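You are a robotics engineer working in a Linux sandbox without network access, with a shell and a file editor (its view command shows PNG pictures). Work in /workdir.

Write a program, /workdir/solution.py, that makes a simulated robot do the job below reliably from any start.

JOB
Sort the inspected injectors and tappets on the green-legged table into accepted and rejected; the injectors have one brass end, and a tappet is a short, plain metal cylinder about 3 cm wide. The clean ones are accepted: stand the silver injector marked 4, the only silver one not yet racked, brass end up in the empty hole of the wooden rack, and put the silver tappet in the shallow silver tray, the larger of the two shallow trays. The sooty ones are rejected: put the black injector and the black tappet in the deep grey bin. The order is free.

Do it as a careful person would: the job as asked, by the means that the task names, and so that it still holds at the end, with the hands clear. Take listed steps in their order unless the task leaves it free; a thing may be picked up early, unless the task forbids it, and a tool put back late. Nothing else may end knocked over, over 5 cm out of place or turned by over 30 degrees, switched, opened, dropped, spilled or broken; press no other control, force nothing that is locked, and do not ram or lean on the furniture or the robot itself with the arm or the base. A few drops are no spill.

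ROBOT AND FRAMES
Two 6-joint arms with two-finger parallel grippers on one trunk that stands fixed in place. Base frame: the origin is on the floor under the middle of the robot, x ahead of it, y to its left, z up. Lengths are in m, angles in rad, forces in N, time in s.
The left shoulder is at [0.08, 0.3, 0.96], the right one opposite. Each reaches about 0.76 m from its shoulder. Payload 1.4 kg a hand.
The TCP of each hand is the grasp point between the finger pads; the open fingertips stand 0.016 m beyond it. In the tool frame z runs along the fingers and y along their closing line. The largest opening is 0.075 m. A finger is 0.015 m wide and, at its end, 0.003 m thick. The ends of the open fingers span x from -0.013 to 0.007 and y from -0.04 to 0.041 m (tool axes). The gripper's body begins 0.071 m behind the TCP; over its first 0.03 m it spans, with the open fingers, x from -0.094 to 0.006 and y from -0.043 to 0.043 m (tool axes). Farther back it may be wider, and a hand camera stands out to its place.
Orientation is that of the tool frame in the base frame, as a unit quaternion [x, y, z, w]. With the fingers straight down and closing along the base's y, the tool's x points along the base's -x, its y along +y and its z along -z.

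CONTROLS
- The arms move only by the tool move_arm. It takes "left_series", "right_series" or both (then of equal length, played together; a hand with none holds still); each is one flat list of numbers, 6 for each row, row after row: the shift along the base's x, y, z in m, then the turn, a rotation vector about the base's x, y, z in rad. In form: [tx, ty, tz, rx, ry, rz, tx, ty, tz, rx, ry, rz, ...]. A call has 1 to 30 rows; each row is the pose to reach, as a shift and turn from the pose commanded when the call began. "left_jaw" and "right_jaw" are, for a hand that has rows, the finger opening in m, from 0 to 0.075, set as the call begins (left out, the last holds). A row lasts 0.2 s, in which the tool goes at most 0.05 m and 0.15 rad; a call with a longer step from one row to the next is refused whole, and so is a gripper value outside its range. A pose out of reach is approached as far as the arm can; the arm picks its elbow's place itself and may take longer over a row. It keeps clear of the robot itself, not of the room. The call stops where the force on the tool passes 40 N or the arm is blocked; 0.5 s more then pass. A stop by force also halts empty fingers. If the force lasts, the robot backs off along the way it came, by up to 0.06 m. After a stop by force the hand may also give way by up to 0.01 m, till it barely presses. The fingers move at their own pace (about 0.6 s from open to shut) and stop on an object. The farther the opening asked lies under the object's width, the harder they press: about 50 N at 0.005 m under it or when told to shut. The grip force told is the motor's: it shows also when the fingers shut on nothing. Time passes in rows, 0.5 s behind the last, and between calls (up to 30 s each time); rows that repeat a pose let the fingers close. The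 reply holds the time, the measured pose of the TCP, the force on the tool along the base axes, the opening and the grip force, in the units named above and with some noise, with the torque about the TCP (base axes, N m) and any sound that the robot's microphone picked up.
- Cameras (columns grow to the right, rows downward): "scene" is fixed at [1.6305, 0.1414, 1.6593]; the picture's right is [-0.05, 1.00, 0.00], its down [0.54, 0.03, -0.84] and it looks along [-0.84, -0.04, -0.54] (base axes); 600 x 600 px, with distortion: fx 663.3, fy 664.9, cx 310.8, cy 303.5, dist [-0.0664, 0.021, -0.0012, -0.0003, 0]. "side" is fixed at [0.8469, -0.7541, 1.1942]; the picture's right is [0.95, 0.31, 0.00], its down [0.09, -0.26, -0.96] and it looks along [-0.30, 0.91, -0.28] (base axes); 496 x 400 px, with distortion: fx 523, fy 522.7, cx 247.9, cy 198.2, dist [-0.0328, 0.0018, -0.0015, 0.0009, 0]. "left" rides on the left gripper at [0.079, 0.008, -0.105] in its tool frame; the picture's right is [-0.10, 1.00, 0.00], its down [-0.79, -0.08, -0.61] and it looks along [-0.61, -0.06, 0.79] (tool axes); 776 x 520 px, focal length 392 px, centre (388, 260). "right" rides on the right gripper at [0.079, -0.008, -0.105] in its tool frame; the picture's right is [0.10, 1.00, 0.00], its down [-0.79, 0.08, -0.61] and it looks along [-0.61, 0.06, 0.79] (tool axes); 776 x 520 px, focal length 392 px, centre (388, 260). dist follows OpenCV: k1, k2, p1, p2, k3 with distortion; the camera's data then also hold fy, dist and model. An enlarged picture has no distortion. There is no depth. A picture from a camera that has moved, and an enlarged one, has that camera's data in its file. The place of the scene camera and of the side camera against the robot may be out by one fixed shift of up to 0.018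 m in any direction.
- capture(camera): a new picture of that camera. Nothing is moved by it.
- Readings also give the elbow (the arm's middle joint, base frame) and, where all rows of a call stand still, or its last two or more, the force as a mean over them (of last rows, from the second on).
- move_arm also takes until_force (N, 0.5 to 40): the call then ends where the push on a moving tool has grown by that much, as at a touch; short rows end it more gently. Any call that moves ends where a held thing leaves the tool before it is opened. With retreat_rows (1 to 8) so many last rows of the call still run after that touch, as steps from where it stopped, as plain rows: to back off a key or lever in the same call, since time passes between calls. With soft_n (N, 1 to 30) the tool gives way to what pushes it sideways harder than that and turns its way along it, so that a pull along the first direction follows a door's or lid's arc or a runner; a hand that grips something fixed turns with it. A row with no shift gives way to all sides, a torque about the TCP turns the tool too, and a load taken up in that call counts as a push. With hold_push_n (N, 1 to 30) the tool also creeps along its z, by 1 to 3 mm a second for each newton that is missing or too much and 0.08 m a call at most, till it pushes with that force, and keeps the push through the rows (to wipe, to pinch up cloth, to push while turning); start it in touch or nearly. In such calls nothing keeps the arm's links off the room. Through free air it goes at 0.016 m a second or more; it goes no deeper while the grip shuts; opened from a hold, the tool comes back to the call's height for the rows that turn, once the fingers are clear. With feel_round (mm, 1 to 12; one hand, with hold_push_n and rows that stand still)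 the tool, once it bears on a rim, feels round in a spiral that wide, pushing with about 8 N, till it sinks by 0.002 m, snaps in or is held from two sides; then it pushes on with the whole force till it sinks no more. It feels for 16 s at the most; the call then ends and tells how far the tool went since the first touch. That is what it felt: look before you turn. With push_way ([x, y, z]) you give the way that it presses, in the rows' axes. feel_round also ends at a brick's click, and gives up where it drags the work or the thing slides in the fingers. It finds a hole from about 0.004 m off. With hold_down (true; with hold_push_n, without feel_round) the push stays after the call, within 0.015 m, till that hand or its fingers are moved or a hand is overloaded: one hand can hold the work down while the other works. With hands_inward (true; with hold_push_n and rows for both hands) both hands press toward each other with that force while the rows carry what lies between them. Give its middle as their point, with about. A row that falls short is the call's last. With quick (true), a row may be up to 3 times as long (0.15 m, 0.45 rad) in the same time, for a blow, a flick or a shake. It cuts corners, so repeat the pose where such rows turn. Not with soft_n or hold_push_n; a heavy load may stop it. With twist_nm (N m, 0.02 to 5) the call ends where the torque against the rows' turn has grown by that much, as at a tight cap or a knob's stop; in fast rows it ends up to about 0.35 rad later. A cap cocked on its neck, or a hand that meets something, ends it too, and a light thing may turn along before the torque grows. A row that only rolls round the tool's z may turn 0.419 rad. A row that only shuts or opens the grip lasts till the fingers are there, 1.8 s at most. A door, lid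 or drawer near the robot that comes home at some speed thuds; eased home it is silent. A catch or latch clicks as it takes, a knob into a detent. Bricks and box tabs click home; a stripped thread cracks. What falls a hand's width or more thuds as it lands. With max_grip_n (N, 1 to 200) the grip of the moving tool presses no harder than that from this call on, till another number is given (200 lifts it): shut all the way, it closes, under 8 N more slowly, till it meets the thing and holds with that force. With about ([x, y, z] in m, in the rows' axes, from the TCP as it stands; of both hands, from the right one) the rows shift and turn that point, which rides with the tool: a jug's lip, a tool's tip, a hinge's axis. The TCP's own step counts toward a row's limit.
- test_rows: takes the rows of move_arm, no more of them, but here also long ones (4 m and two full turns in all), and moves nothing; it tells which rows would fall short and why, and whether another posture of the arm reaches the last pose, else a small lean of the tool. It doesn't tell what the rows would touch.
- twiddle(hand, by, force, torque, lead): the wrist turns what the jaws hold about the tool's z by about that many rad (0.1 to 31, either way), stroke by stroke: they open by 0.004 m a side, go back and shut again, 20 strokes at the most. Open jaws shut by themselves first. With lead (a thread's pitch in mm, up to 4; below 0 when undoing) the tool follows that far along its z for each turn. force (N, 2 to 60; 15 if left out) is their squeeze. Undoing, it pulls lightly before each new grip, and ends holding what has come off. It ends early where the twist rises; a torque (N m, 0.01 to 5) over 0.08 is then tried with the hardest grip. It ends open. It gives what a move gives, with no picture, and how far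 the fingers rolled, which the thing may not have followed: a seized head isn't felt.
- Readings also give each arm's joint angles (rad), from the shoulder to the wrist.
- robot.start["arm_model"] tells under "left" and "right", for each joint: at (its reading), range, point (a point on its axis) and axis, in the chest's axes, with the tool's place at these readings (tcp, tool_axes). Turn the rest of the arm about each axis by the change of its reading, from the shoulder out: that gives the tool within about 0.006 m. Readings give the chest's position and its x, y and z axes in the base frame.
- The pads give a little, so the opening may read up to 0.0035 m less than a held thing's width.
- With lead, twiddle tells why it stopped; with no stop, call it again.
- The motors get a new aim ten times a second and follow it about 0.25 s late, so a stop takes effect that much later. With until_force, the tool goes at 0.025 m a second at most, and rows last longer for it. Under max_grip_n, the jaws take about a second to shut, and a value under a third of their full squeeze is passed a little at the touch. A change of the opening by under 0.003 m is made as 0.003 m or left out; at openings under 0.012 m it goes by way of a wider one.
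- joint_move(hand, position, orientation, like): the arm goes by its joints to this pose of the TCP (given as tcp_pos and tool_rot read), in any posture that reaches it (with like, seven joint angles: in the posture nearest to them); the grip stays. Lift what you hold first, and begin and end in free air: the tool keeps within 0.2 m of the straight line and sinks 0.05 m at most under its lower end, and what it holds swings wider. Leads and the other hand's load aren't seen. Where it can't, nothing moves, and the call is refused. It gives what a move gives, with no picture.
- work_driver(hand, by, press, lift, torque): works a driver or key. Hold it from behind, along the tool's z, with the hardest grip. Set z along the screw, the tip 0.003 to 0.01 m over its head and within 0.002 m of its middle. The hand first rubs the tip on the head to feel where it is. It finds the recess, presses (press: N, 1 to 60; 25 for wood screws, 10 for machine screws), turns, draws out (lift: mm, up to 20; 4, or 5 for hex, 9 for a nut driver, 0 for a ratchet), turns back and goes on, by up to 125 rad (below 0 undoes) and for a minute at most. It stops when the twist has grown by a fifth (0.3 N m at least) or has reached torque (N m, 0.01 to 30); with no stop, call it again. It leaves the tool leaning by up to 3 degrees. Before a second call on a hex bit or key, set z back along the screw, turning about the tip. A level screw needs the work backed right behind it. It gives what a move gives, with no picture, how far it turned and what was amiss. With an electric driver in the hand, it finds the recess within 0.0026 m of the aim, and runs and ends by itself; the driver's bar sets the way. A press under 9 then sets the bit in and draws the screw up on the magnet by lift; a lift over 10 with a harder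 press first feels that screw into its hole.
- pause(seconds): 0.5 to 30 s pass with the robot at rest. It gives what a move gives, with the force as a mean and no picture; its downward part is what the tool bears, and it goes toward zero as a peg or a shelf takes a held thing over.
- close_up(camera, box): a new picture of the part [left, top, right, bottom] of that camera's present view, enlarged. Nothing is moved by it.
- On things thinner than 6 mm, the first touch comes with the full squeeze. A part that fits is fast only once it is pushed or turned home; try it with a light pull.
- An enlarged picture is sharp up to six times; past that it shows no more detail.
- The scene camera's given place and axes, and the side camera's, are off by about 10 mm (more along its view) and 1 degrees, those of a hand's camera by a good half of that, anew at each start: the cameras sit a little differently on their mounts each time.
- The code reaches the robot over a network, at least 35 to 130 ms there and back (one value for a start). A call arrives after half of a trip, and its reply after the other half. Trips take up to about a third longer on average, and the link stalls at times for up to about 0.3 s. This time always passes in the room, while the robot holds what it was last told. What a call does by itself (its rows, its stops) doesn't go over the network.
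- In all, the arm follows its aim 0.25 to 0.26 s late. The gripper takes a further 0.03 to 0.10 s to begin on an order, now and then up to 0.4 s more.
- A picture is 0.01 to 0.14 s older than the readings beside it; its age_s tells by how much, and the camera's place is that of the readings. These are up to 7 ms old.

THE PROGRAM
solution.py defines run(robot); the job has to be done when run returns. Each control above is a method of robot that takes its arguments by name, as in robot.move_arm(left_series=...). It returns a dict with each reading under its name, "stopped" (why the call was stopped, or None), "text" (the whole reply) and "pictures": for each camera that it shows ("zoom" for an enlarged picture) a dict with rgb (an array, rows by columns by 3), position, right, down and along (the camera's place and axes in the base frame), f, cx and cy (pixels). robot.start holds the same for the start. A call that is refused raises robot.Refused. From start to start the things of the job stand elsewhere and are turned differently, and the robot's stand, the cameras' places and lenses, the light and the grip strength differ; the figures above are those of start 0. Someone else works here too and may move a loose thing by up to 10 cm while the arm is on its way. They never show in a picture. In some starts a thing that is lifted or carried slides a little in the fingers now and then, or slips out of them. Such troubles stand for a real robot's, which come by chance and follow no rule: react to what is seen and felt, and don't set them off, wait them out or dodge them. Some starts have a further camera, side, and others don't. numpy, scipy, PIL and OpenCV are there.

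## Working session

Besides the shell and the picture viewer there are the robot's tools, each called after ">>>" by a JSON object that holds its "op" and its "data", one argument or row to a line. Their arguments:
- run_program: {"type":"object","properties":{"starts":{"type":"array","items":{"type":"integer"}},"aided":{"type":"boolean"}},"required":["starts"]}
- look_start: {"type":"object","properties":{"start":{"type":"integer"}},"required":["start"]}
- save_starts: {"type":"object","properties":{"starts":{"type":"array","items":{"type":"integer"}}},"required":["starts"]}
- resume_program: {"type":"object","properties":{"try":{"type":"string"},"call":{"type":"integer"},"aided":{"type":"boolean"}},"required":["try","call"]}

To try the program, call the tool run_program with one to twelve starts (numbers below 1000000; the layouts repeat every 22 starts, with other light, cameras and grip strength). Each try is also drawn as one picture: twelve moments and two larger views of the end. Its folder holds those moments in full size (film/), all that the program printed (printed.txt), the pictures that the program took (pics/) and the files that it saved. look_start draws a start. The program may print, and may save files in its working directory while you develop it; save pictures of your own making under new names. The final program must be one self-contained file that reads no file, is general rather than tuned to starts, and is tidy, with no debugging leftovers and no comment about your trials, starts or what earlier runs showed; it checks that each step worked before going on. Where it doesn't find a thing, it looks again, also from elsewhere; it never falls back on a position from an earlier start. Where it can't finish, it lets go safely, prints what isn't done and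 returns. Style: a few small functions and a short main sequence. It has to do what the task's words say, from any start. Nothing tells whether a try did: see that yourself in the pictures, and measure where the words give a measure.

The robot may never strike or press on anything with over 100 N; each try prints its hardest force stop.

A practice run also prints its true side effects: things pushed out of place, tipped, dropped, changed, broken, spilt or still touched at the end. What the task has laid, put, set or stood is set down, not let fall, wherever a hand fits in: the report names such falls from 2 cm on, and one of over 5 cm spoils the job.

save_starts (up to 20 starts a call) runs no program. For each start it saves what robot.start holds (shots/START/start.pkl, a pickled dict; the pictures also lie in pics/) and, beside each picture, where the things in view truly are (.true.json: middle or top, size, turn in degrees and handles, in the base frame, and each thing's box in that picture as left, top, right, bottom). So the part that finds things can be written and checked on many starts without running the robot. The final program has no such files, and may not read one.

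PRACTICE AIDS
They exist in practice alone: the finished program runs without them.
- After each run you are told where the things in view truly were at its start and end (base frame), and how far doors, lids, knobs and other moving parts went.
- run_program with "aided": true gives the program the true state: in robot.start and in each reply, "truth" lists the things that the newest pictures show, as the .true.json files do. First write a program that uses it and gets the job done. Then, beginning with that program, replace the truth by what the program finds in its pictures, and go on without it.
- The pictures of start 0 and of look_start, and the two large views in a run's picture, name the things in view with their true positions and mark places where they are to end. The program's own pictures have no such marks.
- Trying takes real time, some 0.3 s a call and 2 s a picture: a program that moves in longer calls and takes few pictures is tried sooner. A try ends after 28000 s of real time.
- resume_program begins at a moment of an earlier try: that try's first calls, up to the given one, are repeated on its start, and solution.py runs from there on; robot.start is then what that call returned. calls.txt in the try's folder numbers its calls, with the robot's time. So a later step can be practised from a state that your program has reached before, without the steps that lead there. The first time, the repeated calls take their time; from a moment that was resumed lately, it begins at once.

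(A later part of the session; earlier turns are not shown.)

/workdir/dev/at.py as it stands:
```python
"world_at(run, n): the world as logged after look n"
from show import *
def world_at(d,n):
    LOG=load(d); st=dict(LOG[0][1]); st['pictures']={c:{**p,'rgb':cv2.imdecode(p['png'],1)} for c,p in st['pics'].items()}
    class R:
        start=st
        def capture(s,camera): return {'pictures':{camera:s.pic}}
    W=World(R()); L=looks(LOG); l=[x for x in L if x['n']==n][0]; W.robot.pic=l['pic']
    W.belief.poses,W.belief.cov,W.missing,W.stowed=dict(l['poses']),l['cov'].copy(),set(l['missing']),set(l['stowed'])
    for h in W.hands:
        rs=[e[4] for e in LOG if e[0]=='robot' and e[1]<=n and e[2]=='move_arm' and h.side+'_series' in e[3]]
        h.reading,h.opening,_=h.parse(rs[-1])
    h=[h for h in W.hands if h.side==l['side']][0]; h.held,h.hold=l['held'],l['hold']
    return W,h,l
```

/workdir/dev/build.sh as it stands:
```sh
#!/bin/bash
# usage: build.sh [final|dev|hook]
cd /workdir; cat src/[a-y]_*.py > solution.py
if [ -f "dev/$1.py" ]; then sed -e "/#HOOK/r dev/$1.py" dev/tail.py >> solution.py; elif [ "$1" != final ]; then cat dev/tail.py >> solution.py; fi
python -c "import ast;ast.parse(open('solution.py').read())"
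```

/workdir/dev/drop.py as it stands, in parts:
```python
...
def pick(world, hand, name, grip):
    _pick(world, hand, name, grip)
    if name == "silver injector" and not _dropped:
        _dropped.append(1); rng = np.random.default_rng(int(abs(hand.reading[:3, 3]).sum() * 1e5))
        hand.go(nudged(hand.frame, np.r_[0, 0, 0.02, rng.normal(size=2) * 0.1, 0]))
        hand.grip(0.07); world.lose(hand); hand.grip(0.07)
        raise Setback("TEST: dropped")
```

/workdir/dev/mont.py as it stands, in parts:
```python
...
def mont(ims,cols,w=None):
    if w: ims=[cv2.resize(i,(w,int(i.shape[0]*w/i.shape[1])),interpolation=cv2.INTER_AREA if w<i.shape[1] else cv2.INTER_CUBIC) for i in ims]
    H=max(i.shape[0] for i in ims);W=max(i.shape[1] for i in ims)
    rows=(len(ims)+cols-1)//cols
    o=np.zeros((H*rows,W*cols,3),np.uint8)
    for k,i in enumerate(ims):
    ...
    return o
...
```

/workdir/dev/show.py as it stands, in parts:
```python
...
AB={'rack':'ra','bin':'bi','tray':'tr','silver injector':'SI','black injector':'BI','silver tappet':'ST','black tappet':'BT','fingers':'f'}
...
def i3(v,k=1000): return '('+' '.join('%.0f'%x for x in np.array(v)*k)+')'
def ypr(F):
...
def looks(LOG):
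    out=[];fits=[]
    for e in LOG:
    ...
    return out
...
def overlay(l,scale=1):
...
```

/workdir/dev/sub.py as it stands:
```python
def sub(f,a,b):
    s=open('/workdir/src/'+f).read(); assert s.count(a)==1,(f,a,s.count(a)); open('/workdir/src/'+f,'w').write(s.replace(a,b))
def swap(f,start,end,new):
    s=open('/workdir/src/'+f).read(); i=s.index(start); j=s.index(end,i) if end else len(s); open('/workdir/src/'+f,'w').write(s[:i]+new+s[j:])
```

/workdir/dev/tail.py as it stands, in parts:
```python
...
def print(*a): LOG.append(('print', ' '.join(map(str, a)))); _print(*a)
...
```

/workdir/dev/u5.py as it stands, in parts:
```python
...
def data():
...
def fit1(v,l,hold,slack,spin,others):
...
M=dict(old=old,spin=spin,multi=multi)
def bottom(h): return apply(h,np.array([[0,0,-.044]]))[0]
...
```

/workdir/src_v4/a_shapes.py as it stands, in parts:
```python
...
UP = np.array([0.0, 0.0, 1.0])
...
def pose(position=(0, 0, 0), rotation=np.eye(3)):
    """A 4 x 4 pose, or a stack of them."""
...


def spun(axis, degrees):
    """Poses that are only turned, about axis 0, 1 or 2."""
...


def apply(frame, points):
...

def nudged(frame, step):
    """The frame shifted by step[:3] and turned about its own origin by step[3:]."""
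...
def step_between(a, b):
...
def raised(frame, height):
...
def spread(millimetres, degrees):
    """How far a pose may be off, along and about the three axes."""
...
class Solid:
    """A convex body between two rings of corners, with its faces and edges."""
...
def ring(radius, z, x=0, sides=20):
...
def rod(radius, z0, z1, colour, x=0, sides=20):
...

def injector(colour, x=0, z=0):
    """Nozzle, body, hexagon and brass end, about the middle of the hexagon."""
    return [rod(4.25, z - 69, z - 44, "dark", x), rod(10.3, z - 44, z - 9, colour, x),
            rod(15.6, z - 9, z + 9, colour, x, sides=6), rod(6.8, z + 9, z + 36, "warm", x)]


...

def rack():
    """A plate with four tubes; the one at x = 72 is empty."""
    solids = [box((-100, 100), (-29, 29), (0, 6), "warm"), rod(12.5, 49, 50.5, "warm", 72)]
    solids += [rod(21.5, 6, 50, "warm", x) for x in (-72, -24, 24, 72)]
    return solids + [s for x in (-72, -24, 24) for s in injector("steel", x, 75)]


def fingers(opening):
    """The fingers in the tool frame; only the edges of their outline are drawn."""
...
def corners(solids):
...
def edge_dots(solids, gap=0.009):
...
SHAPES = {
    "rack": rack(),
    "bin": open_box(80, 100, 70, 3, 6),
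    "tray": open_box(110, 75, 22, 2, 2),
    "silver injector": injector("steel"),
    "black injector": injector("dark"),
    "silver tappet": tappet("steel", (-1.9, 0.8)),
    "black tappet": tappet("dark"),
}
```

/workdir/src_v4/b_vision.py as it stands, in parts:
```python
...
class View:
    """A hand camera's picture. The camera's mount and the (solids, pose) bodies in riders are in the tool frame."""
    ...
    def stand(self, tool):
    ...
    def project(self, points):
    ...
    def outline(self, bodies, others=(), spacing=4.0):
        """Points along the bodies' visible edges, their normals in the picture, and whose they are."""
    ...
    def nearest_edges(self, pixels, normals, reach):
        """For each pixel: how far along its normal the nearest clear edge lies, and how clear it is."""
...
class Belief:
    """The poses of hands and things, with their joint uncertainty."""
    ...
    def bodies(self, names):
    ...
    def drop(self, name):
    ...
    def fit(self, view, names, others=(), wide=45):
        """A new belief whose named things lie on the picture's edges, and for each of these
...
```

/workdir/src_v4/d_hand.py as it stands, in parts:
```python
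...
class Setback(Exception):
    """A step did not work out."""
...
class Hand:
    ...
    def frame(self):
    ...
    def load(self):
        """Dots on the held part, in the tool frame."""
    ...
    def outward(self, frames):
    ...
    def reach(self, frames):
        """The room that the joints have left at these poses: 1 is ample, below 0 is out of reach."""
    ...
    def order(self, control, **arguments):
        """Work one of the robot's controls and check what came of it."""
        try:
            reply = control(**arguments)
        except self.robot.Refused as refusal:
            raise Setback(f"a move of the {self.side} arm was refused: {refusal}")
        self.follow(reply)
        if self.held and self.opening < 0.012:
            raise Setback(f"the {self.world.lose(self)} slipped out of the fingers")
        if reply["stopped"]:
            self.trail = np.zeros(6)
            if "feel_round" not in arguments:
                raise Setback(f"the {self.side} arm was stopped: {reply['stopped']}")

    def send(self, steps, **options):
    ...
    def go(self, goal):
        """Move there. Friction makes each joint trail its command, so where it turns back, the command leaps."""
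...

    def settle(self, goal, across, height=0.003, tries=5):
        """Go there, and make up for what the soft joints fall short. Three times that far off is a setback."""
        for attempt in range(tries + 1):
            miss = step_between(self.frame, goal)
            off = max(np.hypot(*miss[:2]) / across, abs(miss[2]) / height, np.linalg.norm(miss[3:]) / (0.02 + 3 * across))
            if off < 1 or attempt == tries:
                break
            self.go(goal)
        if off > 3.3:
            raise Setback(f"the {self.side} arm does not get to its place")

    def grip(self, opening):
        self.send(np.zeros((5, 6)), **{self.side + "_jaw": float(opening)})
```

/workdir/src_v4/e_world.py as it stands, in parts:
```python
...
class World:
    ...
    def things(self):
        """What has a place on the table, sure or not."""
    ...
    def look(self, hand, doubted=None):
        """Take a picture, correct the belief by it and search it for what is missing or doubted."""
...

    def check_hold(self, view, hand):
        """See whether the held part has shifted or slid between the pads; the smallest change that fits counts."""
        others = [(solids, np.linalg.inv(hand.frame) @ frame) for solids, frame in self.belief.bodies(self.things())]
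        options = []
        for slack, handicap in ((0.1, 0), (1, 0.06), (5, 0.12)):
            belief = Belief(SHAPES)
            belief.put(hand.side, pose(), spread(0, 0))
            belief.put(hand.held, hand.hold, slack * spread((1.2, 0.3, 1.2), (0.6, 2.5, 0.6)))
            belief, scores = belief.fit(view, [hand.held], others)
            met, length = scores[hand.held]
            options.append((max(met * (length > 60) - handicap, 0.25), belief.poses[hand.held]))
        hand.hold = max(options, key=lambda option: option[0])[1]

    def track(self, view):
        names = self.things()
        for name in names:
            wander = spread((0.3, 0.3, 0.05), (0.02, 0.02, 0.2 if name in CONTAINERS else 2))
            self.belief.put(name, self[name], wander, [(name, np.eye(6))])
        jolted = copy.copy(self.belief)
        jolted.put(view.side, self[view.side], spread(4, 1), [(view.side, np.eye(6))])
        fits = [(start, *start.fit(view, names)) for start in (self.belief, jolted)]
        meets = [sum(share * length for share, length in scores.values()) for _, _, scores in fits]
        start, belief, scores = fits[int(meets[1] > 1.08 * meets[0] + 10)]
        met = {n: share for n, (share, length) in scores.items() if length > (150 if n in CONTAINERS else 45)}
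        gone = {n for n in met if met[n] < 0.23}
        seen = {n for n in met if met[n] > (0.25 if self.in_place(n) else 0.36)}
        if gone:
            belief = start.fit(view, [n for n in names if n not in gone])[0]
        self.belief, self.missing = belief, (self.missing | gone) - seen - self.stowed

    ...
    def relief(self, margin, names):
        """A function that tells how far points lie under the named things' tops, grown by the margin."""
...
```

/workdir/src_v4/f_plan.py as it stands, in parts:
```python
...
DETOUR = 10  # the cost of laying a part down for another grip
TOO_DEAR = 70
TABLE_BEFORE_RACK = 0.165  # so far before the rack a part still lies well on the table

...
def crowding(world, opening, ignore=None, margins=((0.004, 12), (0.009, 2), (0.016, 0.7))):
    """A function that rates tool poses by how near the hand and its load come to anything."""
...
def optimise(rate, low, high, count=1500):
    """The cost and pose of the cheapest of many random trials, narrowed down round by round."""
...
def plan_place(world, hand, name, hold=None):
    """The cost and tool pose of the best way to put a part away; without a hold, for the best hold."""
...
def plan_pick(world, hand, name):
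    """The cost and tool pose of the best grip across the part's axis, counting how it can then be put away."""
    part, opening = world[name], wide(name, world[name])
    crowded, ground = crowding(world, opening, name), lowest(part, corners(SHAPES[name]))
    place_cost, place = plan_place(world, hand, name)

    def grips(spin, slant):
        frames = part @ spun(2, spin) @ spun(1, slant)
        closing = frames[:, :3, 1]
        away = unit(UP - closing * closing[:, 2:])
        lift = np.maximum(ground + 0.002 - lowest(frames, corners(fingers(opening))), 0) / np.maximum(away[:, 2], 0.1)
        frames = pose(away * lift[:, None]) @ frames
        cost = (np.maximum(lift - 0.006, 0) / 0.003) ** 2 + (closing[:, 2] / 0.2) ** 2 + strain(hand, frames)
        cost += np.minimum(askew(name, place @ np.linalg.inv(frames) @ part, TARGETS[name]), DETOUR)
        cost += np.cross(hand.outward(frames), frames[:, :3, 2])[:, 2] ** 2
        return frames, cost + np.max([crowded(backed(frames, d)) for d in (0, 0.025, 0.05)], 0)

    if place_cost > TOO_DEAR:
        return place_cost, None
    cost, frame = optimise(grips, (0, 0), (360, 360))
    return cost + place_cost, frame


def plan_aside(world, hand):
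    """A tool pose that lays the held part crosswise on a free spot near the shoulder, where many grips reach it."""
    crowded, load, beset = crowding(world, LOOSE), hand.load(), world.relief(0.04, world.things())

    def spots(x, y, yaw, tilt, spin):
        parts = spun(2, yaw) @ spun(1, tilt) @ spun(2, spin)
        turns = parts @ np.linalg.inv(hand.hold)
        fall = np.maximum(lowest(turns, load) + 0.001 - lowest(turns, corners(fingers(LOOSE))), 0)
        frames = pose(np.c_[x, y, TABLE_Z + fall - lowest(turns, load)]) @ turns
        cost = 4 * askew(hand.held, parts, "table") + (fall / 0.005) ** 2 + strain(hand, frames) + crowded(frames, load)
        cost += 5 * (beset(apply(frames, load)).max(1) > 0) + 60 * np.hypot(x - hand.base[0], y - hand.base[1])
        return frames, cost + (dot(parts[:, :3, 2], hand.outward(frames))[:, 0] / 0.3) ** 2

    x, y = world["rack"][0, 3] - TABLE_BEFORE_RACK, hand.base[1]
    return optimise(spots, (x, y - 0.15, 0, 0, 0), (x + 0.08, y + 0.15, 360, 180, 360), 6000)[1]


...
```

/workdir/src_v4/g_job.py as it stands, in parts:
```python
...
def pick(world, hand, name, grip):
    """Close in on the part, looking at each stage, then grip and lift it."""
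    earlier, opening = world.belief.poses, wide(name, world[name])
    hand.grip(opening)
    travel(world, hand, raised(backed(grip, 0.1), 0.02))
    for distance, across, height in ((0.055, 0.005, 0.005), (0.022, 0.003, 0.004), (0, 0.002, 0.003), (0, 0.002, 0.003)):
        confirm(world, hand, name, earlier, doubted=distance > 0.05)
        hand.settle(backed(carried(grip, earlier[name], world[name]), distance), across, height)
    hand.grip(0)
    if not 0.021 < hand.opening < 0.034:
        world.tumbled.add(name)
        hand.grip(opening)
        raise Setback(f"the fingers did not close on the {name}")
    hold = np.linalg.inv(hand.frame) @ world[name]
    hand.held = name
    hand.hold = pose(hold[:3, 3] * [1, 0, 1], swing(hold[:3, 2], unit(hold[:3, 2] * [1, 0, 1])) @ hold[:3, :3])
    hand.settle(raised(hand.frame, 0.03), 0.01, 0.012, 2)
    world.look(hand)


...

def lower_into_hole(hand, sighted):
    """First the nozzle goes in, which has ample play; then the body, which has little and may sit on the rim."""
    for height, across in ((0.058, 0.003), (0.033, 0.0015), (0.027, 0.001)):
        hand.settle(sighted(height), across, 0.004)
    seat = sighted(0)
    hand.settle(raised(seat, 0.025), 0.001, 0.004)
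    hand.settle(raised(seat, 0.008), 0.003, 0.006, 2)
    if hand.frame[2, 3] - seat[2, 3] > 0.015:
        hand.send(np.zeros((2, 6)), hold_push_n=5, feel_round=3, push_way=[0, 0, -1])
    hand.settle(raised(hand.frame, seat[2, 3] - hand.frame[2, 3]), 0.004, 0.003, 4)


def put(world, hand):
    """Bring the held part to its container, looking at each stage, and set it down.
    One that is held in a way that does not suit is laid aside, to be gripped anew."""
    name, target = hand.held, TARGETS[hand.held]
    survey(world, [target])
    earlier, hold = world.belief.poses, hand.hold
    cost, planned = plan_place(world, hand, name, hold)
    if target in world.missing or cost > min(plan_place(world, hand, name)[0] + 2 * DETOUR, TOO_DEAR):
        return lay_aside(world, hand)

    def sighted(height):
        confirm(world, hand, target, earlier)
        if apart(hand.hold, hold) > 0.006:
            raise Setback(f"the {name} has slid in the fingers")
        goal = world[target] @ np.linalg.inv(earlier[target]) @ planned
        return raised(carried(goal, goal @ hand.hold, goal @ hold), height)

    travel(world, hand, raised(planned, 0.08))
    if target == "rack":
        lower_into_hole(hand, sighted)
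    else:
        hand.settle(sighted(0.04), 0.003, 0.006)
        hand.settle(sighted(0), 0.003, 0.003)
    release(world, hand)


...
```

View /workdir/out/m.png

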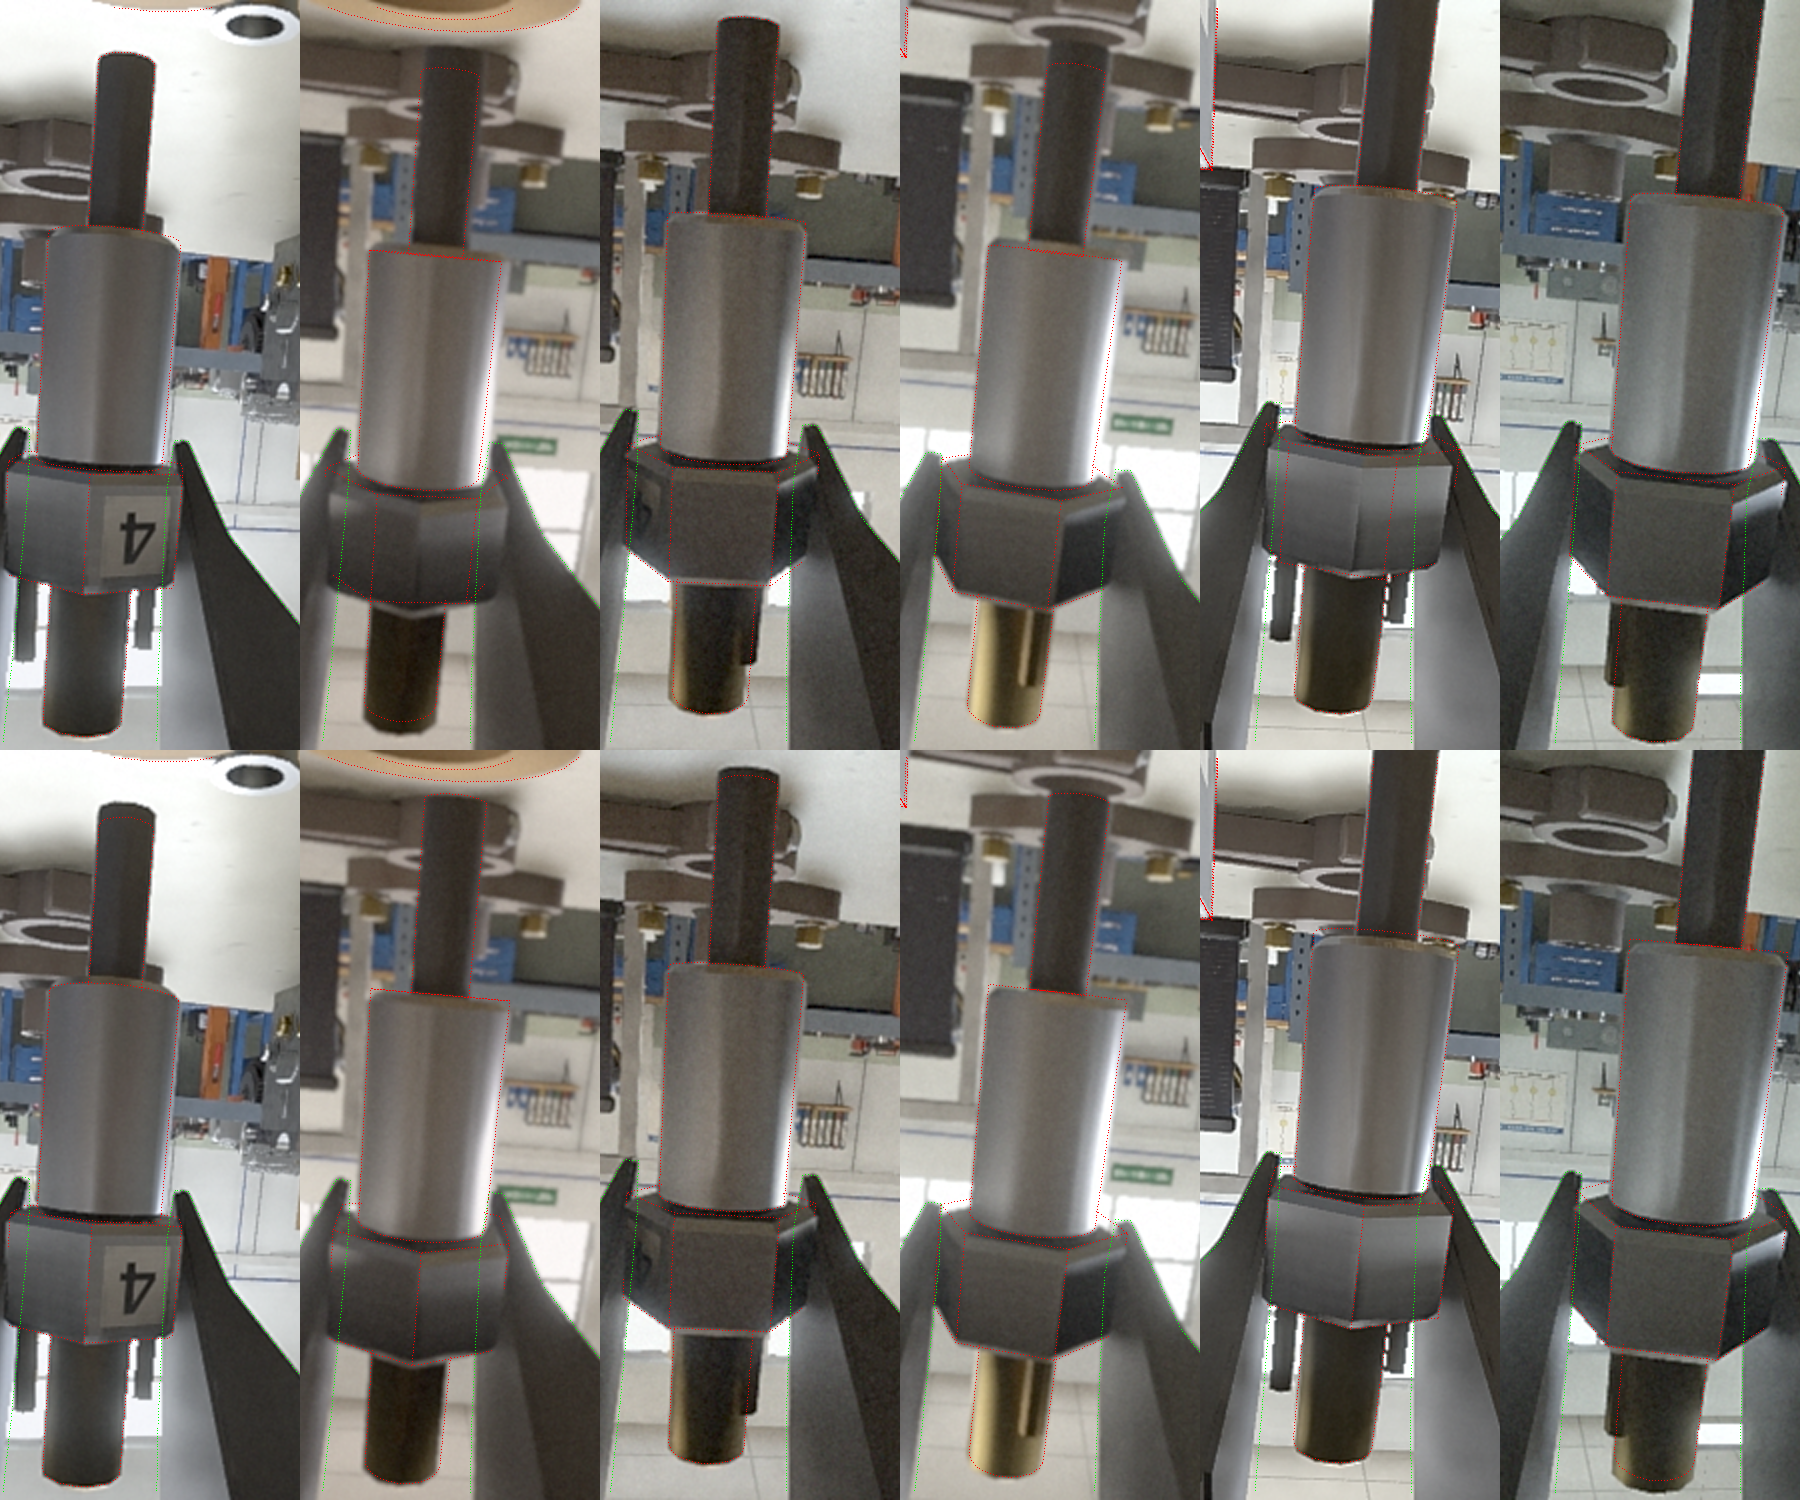

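```bash
cd /workdir/dev; cat > u6.py <<'E'
"fit a chamfered injector profile"
from u5 import *
from scipy.optimize import least_squares
def turned(r,z0,z1,c,col,sides=20,ends=(1,1)):
    p=[(r-c,z0),(r,z0+c)][1-ends[0]:] if ends[0] else [(r,z0)]
    p+=[(r,z1-c),(r-c,z1)] if ends[1] else [(r,z1)]
    return [Solid(ring(a[0],a[1],0,sides),ring(b[0],b[1],0,sides),col) for a,b in zip(p,p[1:])]
def shape(p):
    rn,rb,rh,rw,z0,z1,z2,z3,cb,ch=p
    return [rod(rn,z0,z1,'dark')]+turned(rb,z1,z2,cb,'steel')+turned(rh,z2,-z2,ch,'steel',6)+[rod(rw,-z2,z3,'warm')]
R=pickle.load(open('/workdir/out/u5.pkl','rb')); D=dict(data()); X=[]
for tag,h0,res in R:
    b=max(sum(res.values(),[]),key=lambda o:o[0])[1]
    for l in (D[tag][0],D[tag][2]):
        v=View(l['side'],l['pic'],l['mount'],[(fingers(l['opening']),pose())]); T=np.linalg.inv(l['poses'][l['side']])
        X.append([v,l,[(SHAPES[n],T@l['poses'][n]) for n in SHAPES if n in l['poses'] and n!=N],b])
def refit(a):
    i,p,h=a; SHAPES[N]=shape(p); v,l,o,_=X[i]
    return max([fit1(v,l,nudged(h,np.r_[s,0,0,0]),sl,.05,o) for s,sl in (((0,0,0),.5),((0,0,0),1.5))],key=lambda x:x[0])
def resid(a):
    "normal equations of the shape parameters with the pose eliminated"
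    i,p,h=a; v,l,o,_=X[i]; v.stand(pose()); S=shape(p); pts,nn,_=v.outline([(S,h)],o,spacing=2); px=v.project(pts)
    miss,clear=v.nearest_edges(px,nn,2); w=(clear/(1+(miss/.8)**2))**2; loc=apply(np.linalg.inv(h),pts); C=corners(S); J=[]
    near=np.argsort(np.linalg.norm((loc[:,None]-C[None])*[.05,.05,1],axis=2),1)[:,0]
    for k in range(len(p)):
        q=np.array(p,float); q[k]+=.1; dC=(corners(shape(q))-C)/.1
        d=np.zeros_like(loc)
        for j,pt in enumerate(loc):
            best=None
            for s,t in zip(S,shape(q)) if 0 else []: pass
        E=np.concatenate([s.edges for s in S]); E2=np.concatenate([s.edges for s in shape(q)])
        u=np.clip(((loc[:,None]-E[None,:,0])*(E[:,1]-E[:,0])).sum(2)/((E[:,1]-E[:,0])**2).sum(1),0,1)
        dist=np.linalg.norm(E[None,:,0]+u[...,None]*(E[:,1]-E[:,0])-loc[:,None],axis=2); e=dist.argmin(1); t=u[np.arange(len(e)),e][:,None]
        moved=E2[e,0]*(1-t)+E2[e,1]*t
        J.append(((v.project(apply(h,moved))-px)*nn).sum(1)/.1)
    for k in range(6): J.append(((v.project(apply(nudged(h,np.eye(6)[k]*1e-4),loc))-px)*nn).sum(1)/1e-4*(.001 if k<3 else .017))
    J=np.array(J).T; A=(J.T*w)@J+np.diag([0]*len(p)+[1]*6); b=(J.T*w)@miss; n=len(p)
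    K=A[:n,n:]@np.linalg.inv(A[n:,n:]); return A[:n,:n]-K@A[n:,:n],b[:n]-K@b[n:]
if __name__=='__main__':
    p=np.array([4.25,10.3,15.6,6.8,-69,-44,-9,36,1.0,1.2]); H=[x[3] for x in X]; p0=p.copy()
    with Pool(2) as P:
        for it in range(6):
            F=P.map(refit,[(i,p,h) for i,h in enumerate(H)]); H=[f[1] for f in F]
            NE=P.map(resid,[(i,p,h) for i,h in enumerate(H)]); prior=np.diag([300,300,300,300,1e6,100,100,1e6,100,100])
            print(' '.join('%.2f'%x for x in p),'score %.3f'%np.mean([f[0] for f in F]),flush=True)
            p=p+1.3*np.linalg.solve(sum(a for a,b in NE)+prior,sum(b for a,b in NE)+prior@(p0-p))
    SHAPES[N]=shape(p); pickle.dump((p,H),open('/workdir/out/u6.pkl','wb'))
    idx=[i for i,(tag,_,_) in enumerate(R) if tag[-3:] in('103','104','110','114','115','120')]
    cv2.imwrite('/workdir/out/m.png',mont([overlay({**X[2*i+1][1],'hold':H[2*i+1]},2)[:, 640:940] for i in idx],6,300))
E
time python u6.py
```

```text
4.25 10.30 15.60 6.80 -69.00 -44.00 -9.00 36.00 1.00 1.20 score 0.585
4.22 10.39 15.67 6.71 -69.00 -44.04 -9.07 36.00 1.01 1.42 score 0.620
4.21 10.46 15.69 6.68 -69.00 -44.06 -9.10 36.00 1.01 1.49 score 0.625
4.21 10.51 15.69 6.66 -69.00 -44.07 -9.11 36.00 1.01 1.52 score 0.625
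4.21 10.54 15.69 6.65 -69.00 -44.07 -9.12 36.00 1.01 1.53 score 0.627
4.21 10.55 15.69 6.65 -69.00 -44.07 -9.12 36.00 1.01 1.53 score 0.625
real	1m12.830s
user	2m4.658s
sys	0m1.982s
```

View /workdir/out/m.png

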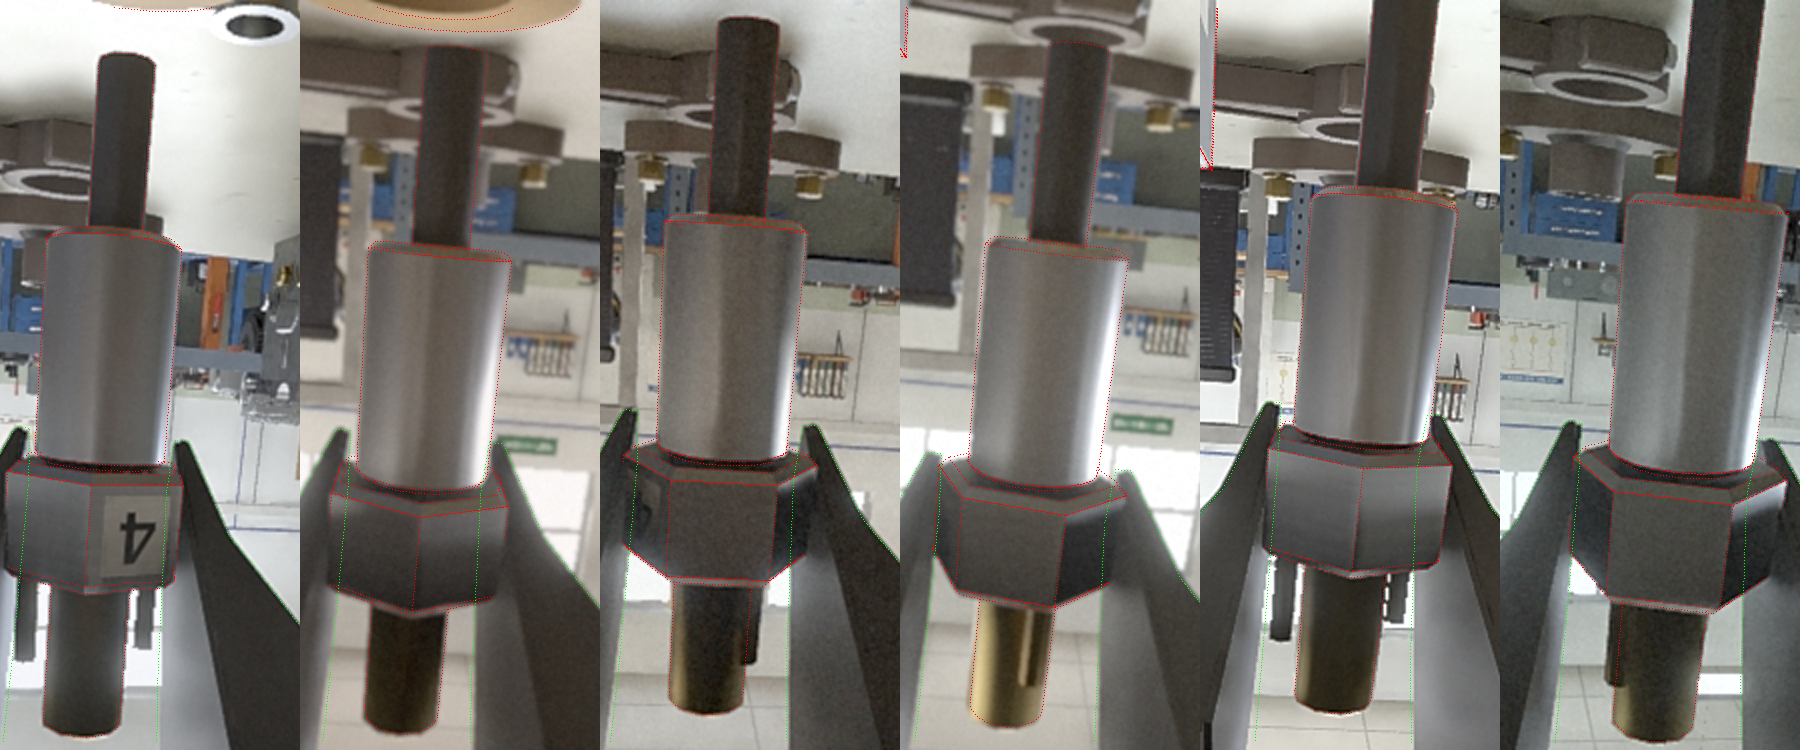

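```bash
cd /workdir/dev; python - <<'E'
from sub import *
swap('a_shapes.py','def injector(colour','def rack():','''def turned(profile, colour, sides=20):
    """A body of revolution from (radius, height) pairs."""
    rings = [ring(radius, z, 0, sides) for radius, z in profile]
    return [Solid(a, b, colour) for a, b in zip(rings, rings[1:])]


def injector(colour, x=0, z=0):
    """Nozzle, body, hexagon and brass end, about the middle of the hexagon."""
    return [rod(4.2, z - 69, z - 44, "dark", x), rod(10.5, z - 44, z - 9, colour, x),
            rod(15.6, z - 9, z + 9, colour, x, sides=6), rod(6.7, z + 9, z + 36, "warm", x)]


def chamfered_injector(colour):
    nozzle, _, _, brass = injector(colour)
    return [nozzle, *turned([(9.5, -44), (10.5, -43), (10.5, -10), (9.5, -9)], colour),
            *turned([(14.1, -9), (15.6, -7.5), (15.6, 7.5), (14.1, 9)], colour, sides=6), brass]


def tappet(colour, grooves=()):
    """A cylinder with chamfered ends, about its middle."""
    return turned([(14.2, -12.5), *[(15.4, z) for z in (-11.3, *grooves, 11.3)], (14.2, 12.5)], colour)


''')
sub('a_shapes.py','"silver injector": injector("steel")','"silver injector": chamfered_injector("steel")')
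E
cat > u7.py <<'E'
from u5 import *
H=pickle.load(open('/workdir/out/u6.pkl','rb'))[1]
def m3(v,l,hold,others): return max([(s-h,p,s) for sl,a,sp,h in((.2,0,0,0),(1.5,0,.1,.02),(2,30,.15,.02),(5,0,.1,.08)) for s,p in [fit1(v,l,hold@spun(2,a),sl,sp,others)]],key=lambda o:o[0])
M.pop('spin'); M['m3']=m3
if __name__=='__main__':
    R=Pool(2).map(one,data())
    for k in M:
        D=np.array([(np.linalg.norm(np.cross(bottom(h)-bottom(H[2*i+1]),H[2*i+1][:3,2]))*1000,s) for i,(tag,h0,res) in enumerate(R) for s,h in res[k]])
        print(k,'off',np.percentile(D[:,0],[50,75,90,97,100]),'score',i3(np.percentile(D[:,1],[5,25,50]),100))
    print('logged',' '.join('%.1f'%(np.linalg.norm(np.cross(bottom(h0)-bottom(H[2*i+1]),H[2*i+1][:3,2]))*1000) for i,(tag,h0,res) in enumerate(R)))
E
time python u7.py; time python b4.py
```

```text
old off [0.1 0.3 0.5 0.8 1.5] score (44 49 52)
multi off [0.1 0.2 0.3 0.5 0.8] score (56 60 65)
m3 off [0.1 0.3 0.4 0.5 1. ] score (54 58 65)
logged 2.8 2.9 1.2 0.2 7.3 0.1 0.3 0.6 1.1 0.7 0.9 1.4 0.6 5.8 0.4 1.2 1.9 1.2 0.7 4.6 1.4 1.9 0.8
 2 r[ra55 bi63 tr53 SI55 BI42 ST65]l[]r[BT81]l[]r[]l[]r[]l[] maxerr 3 25s
 5 r[ra59 bi57 tr51 SI43 ST64]l[]r[BI52 BT78]l[]r[]l[]r[]l[] maxerr 3 29s
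 7 r[ra60 bi62 tr55 SI49]l[]r[BI65 BT77]l[ST66]r[]l[]r[]l[] maxerr 2 32s
 8 r[ra58 bi69 tr60 SI67]l[BI57 ST59]r[BT83]l[]r[]l[]r[]l[] maxerr 2 30s
 9 r[ra53 bi64 tr59]l[SI48]r[BI57 BT82]l[ST69]r[]l[]r[]l[] maxerr 4 35s
10 r[ra55 bi67 tr60 SI56]l[BI59 ST53]r[BT83]l[]r[]l[]r[]l[] maxerr 3 29s
12 r[ra46 bi61 tr49 BI63]l[SI55]r[BT83]l[ST68]r[]l[]r[]l[] maxerr 4 28s
13 r[ra58 bi59 tr44 SI63 ST52]l[BI62]r[BT83]l[]r[]l[]r[]l[] maxerr 3 28s
14 r[ra58 bi68 tr62 SI64 BI44 BT56]l[]r[]l[ST64]r[]l[]r[]l[] maxerr 2 27s
15 r[ra57 bi60 tr46 SI68 ST70]l[BI54]r[BT77]l[]r[]l[]r[]l[] maxerr 2 29s
17 r[ra54 bi60]l[tr50 SI46 BI57 ST64]r[BT84]l[]r[]l[]r[]l[] maxerr 2 27s
19 r[ra55 bi58 tr64 BI45 BT85]l[SI54 ST70]r[]l[]r[]l[]r[]l[] maxerr 6 26s
real	2m43.376s
user	4m51.775s
sys	0m10.651s

real	2m58.699s
user	5m43.134s
sys	0m3.121s
```

```bash
cd /workdir/dev; cat > u8.py <<'E'
"wind-up in runs of corrections toward one goal"
from show import *
W=[]
for d in sorted(glob.glob('/workdir/runs/%s_start*/log.pkl'%sys.argv[1])):
    LOG=load(d); prev=None; ph=''
    for e in LOG:
        if e[0]=='robot': n=e[1]; last=e[4] if e[2]=='move_arm' else None
        if e[0]=='call' and e[1] in('pick','put'): ph=e[1]+' '+(AB[e[2][2]] if e[1]=='pick' else ph[-2:])
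        if e[0]=='go':
            m=step_between(e[3],e[2])[:3]; same=prev is not None and np.linalg.norm(prev[0][:3,3]-e[2][:3,3])<.002
            stalled=same and np.linalg.norm(m-prev[1])<.5*np.linalg.norm(prev[1])
            w=(prev[2] if stalled else 0)+m
            if stalled: W.append((np.linalg.norm(w)*1000,d.split('/')[3][4:],n,ph,i3(w),i3(m),i3(last[e[1]+'_force'],1),'z%d'%(e[2][2,3]*1000)))
            prev=(e[2],m,w)
W.sort(key=lambda w:-w[0]); print(len(W),np.histogram([w[0] for w in W],[0,6,9,12,15,20,30,200])[0])
seen=set()
for w in W:
    k=(w[1],w[2]//12)
    if w[0]>11.5 and k not in seen: seen.add(k); print('%.0f'%w[0],*w[1:])
E
python u8.py '01[34]'
```

```text
50 [ 8  8  6  3 10 10  5]
53 start114 151 put SI (-13 -8 -50) (-4 -2 -12) (4 0 9) z925
46 start114 62 put BI (-9 -2 45) (2 -2 21) (0 1 -2) z929
33 start114 118 pick SI (21 -8 -23) (2 -1 -1) (-14 -3 9) z873
25 start118 39 put SI (-5 -2 -24) (-1 -1 -9) (6 2 0) z977
21 start111 41 put SI (-1 1 -21) (-0 1 -9) (-1 -0 2) z976
21 start130 38 put SI (-4 -2 -20) (-1 -1 -8) (6 3 0) z980
21 start109 74 put BI (-7 -1 -20) (-3 -0 -7) (-6 -1 1) z935
20 start119 78 put BI (-2 -1 -20) (-1 1 -8) (-10 -2 -3) z949
20 start117 67 put BI (3 1 20) (1 1 9) (-7 -2 -5) z977
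20 start118 59 put BI (3 -0 20) (1 1 8) (16 5 -1) z974
19 start113 135 put BI (2 -0 18) (0 1 10) (-1 0 -4) z970
18 start114 51 put BI (2 -2 18) (-0 -1 7) (9 2 -2) z984
17 start129 89 put BI (-2 1 17) (-1 1 8) (4 0 -3) z970
17 start120 97 put BT (2 -1 17) (1 -1 6) (2 1 -2) z894
17 start100 78 put BI (7 -3 14) (3 -2 6) (5 1 -2) z970
16 start106 62 put BI (1 -1 16) (-0 2 7) (6 1 -2) z976
14 start108 84 put BI (3 -2 13) (1 -2 6) (2 0 -2) z970
12 start103 36 put SI (2 1 12) (1 0 6) (-3 -1 -5) z958
12 start119 132 put ST (-5 0 -11) (-2 -1 -3) (-4 -1 1) z870
12 start114 133 put SI (-2 -1 -11) (-1 -1 -6) (7 5 1) z983
```

```bash
cd /workdir/dev; python - <<'E'
from sub import *
swap('e_world.py','    def check_hold(','    def track(','''    def check_hold(self, view, hand):
        """See whether the held part has shifted or turned between the pads; the smallest change that fits counts."""
        others = [(solids, np.linalg.inv(hand.frame) @ frame) for solids, frame in self.belief.bodies(self.things())]
        options = []
        for slack, spin, handicap in ((0.1, 0, 0), (1, 0, 0.03), (1.5, 30, 0.04), (5, 0, 0.2)):
            belief = Belief(SHAPES)
            belief.put(hand.side, pose(), spread(0, 0))
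            belief.put(hand.held, hand.hold @ spun(2, spin), slack * spread((1.2, 0.3, 1.2), (0.6, 2.5, 0.6)))
            belief.cov[-3:, -3:] += np.outer(hand.hold[:3, 2], hand.hold[:3, 2]) * (0.1 * slack) ** 2
            belief, scores = belief.fit(view, [hand.held], others)
            met, length = scores[hand.held]
            options.append((max(met * (length > 60) - handicap, 0.25), belief.poses[hand.held]))
        hand.hold = max(options, key=lambda option: option[0])[1]

''')
sub('d_hand.py','''            if "feel_round" not in arguments:
                raise Setback(''','''            raise Setback(''')
swap('d_hand.py','    def settle(','    def grip(','''    def settle(self, goal, across, height=0.003, tries=5):
        """Go there, and make up for what the soft joints fall short. Commands that move nothing only press,
        so these are limited and taken back. Three times the allowance off is a setback."""
        def off(miss):
            return max(np.hypot(*miss[:2]) / across, abs(miss[2]) / height, np.linalg.norm(miss[3:]) / (0.02 + 3 * across))

        miss, pressed = step_between(self.frame, goal), np.zeros(6)
        for _ in range(tries):
            if off(miss) > 1 and np.linalg.norm(pressed[:3]) < 0.025:
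                self.go(goal)
                before, miss = miss, step_between(self.frame, goal)
                stalled = np.linalg.norm((miss - before)[:3]) < 0.5 * np.linalg.norm(before[:3])
                pressed = miss + pressed * stalled
        if off(miss) > 1 and 0.013 < np.linalg.norm(pressed[:3]) < 0.06:
            self.send(np.outer((1, 2, 3), -0.25 * pressed))
        if off(miss) > 3.3:
            raise Setback(f"the {self.side} arm does not get to its place")

''')
swap('g_job.py','def lower_into_hole(','def put(','''def lower_into_hole(hand, sighted):
    """First the nozzle goes in, which has ample play; then the body, which has little. If that sits on the rim,
    it is raised and tried a little farther or nearer, since the camera judges distance least well."""
    hand.settle(sighted(0.058), 0.003, 0.004)
    hand.settle(sighted(0.033), 0.0015, 0.004)
    for distance in (0, 0.0025, -0.0025, 0):
        shift = pose(distance * hand.outward(hand.frame))
        hand.settle(shift @ sighted(0.028), 0.001, 0.004)
        seat = shift @ sighted(0)
        hand.settle(raised(seat, 0.025), 0.001, 0.004)
        hand.settle(raised(seat, 0.008), 0.003, 0.006, 3)
        if hand.frame[2, 3] - seat[2, 3] < 0.015:
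            return hand.settle(raised(hand.frame, seat[2, 3] - hand.frame[2, 3]), 0.004, 0.003, 4)
    raise Setback("the injector does not go into the hole")


''')
sub('g_job.py','if not 0.021 < hand.opening < 0.034:','if not 0.017 < hand.opening < 0.034:')
sub('g_job.py','''    hand.settle(raised(hand.frame, 0.03), 0.01, 0.012, 2)
    world.look(hand)
''','''    for frame in plan_lift(world, hand):
        hand.settle(frame, 0.01, 0.008, 2)
    world.look(hand)
''')
sub('f_plan.py','''    def grips(spin, slant):
        frames = part @ spun(2, spin) @ spun(1, slant)
''','''    def grips(spin, slant, along):
        on_body = (along > 0.7) * ("injector" in name)
        frames = part @ pose(-0.027 * np.outer(on_body, UP)) @ spun(2, spin) @ spun(1, slant)
''')
sub('f_plan.py','''        cost += np.cross(hand.outward(frames), frames[:, :3, 2])[:, 2] ** 2
''','''        cost += np.cross(hand.outward(frames), frames[:, :3, 2])[:, 2] ** 2 + 1.5 * DETOUR * on_body
''')
sub('f_plan.py','optimise(grips, (0, 0), (360, 360))','optimise(grips, (0, 0, 0), (360, 360, 1), 2500)')
sub('f_plan.py','''    """The cost and tool pose of the best grip across the part's axis, counting how it can then be put away."""''','''    """The cost and tool pose of the best grip across the part's axis, counting how it can then be put away.
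    An injector is taken by its hexagon or, where there is no room for that, by its body."""''')
sub('f_plan.py','''def plan_aside(''','''def plan_lift(world, hand):
    """Two tool poses that raise the held part and take it in from the table's edge, as far as there is room."""
    ways = np.arange(0, max(world["rack"][0, 3] - TABLE_EDGE / 2 - hand.frame[0, 3], 0.001), 0.005)
    frames = pose(np.outer(ways, (1, 0, 0)) + 0.02 * UP) @ hand.frame
    barred = crowding(world, hand.opening, margins=((0.012, 1),))(frames, hand.load()) + (hand.reach(frames) < 0.3)
    return frames[0], raised(frames[(np.cumsum(barred[1:]) == 0).sum()], 0.01)


def plan_aside(''')
sub('f_plan.py','TABLE_BEFORE_RACK = 0.165  # so far before the rack a part still lies well on the table','TABLE_EDGE = 0.21  # how far the table reaches from the middle of the rack toward the robot')
sub('f_plan.py','world["rack"][0, 3] - TABLE_BEFORE_RACK, hand.base[1]','world["rack"][0, 3] - TABLE_EDGE + 0.045, hand.base[1]')
E
python - <<'E'
from at import *
d='011_start12'; L=looks(load(d)); N='silver injector'
l=[l for l in L if N in l['poses'] and l['held']!=N and N not in l['missing'] and l['poses'][N][2,2]<.5][-1]
W,h,l=world_at(d,l['n']); print(l['n'],i3(W[N][:3,3]),i3(W[N][:3,2],100))
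for h in W.hands:
    c,g=plan_pick(W,h,N); hold=np.linalg.inv(g)@W[N]; print(h.side,'%.1f'%c,i3(g[:3,3]),ypr(g),'local',i3(np.linalg.inv(hold)[:3,3]),'place %.1f best %.1f'%(plan_place(W,h,N,hold)[0],plan_place(W,h,N)[0]))
for s in (113,117,121,130,104,110):
    L=looks(load('01[34]_start%d'%s)); out=[]
    for a,b in zip(L,L[1:]):
        if b['held'] and not a['held']:
            W,h,_=world_at('01[34]_start%d'%s,b['n']); W.belief.poses={**W.belief.poses,h.side:raised(h.frame,-.025)}; h.reading=raised(h.reading,-.025); f=plan_lift(W,h); out.append('%s %d->%d'%(AB[b['held']],f[0][0,3]*1000,f[1][0,3]*1000))
    print(s,out)
E
```

```text
137 (638 -20 864) (62 78 8)
right 66.9 (636 -18 873) 37,47,-18 local (-9 2 1) place 673.1 best 5.6
left 60.5 (628 -11 881) -54,36,79 local (-17 13 2) place 3759.6 best 7.5
113 ['SI 528->593', 'BI 522->567', 'BI 495->570', 'BT 529->589', 'ST 582->592']
117 ['SI 509->589', 'BI 530->590', 'BT 584->589', 'ST 511->581']
121 ['SI 508->583', 'BI 566->576', 'BT 510->580', 'ST 583->583']
130 ['SI 509->584', 'BI 571->586', 'BT 564->584', 'BT 567->567', 'ST 627->627']
104 ['SI 504->584', 'BI 542->567', 'BT 556->586', 'ST 609->609']
110 ['SI 528->583', 'BI 524->579', 'BT 625->625', 'ST 626->626']
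```

```bash
cd /workdir/dev; cat > u9.py <<'E'
"how grippable is a fallen silver injector"
from at import *
from multiprocessing import Pool
N='silver injector'; d='013_start100'; L=looks(load(d)); n=[l['n'] for l in L if not l['missing']][0]
W,h,l=world_at(d,n); W.belief.drop(N)
for x in ('black injector','black tappet','silver tappet'): W.belief.drop(x)
taken=W.relief(.001,W.things()); rng=np.random.default_rng(0); P=[]
while len(P)<40:
    a=rng.uniform(0,2*np.pi); r=rng.uniform(.05,.1); F=pose((.58+r*np.cos(a),rng.uniform(-.11,-.02)+r*np.sin(a),.85))@raised(spun(2,np.degrees(a)+rng.normal()*25)@spun(1,85.2),.0141)
    for k in range(30):
        if taken(apply(F,edge_dots(SHAPES[N]))).max()<0: P.append(F); break
        F=pose((-.003,0,0))@F
def one(F):
    W.belief.put(N,F,spread(1,1)); c,g,h=min([(*plan_pick(W,h,N),h) for h in W.hands],key=lambda p:p[0]); hold=np.linalg.inv(g)@F
    return '%s%d:%s%.0f%s'%(i3(F[:2,3]),np.degrees(np.arctan2(F[1,2],F[0,2])),h.side[0],c,'B' if np.linalg.inv(hold)[2,3]<-.015 else '')
if __name__=='__main__': print(i3(W['rack'][:2,3]),i3(W['bin'][:2,3])); print('  '.join(Pool(2).map(one,sorted(P,key=lambda F:F[0,3]))))
E
time python u9.py
```

```text
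(683 54) (709 -153)
(486 -18)-147:l8  (487 -63)-163:l12  (489 -29)172:r15  (495 -62)145:r5  (501 -53)154:r6  (501 -63)129:r5  (505 -60)-152:l10  (505 -2)165:r15  (507 -30)-170:r15  (507 -93)-113:r15  (519 -30)-162:r15  (520 -85)-134:r15  (528 -66)-161:r15  (531 -68)133:r5  (539 -154)-128:r15  (540 36)145:r10  (543 -12)148:r5  (547 -124)-118:r15  (555 -12)140:r7  (570 -92)-96:r7  (572 6)63:r15  (577 32)73:l15  (584 -137)-103:r12  (588 -52)-12:r15  (589 -57)-7:r15  (590 -98)-30:r18  (591 -117)-34:r18  (591 -141)-23:r18  (596 -144)-43:r27  (603 -157)-59:r36B  (606 -85)-69:r54B  (617 -46)7:r30B  (620 -40)18:r33B  (622 -13)-13:r18  (625 -33)24:r47B  (626 -12)30:r20  (630 49)38:r29  (632 7)0:r19  (634 2)57:r34  (642 31)83:r60B
real	0m27.127s
user	0m47.946s
sys	0m1.779s
```

```bash
cd /workdir; sed -i 's/np.r_\[0, 0, 0.02, rng.normal/np.r_[0, 0, rng.uniform(0.01, 0.06), rng.normal/; s/\* 0.1, 0\]))/* 0.05, 0]))/' dev/drop.py; cat dev/drop.py; dev/build.sh drop
```

```text
_pick = pick; _dropped = []
def pick(world, hand, name, grip):
    _pick(world, hand, name, grip)
    if name == "silver injector" and not _dropped:
        _dropped.append(1); rng = np.random.default_rng(int(abs(hand.reading[:3, 3]).sum() * 1e5))
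        hand.go(nudged(hand.frame, np.r_[0, 0, rng.uniform(0.01, 0.06), rng.normal(size=2) * 0.05, 0]))
        hand.grip(0.07); world.lose(hand); hand.grip(0.07)
        raise Setback("TEST: dropped")
```

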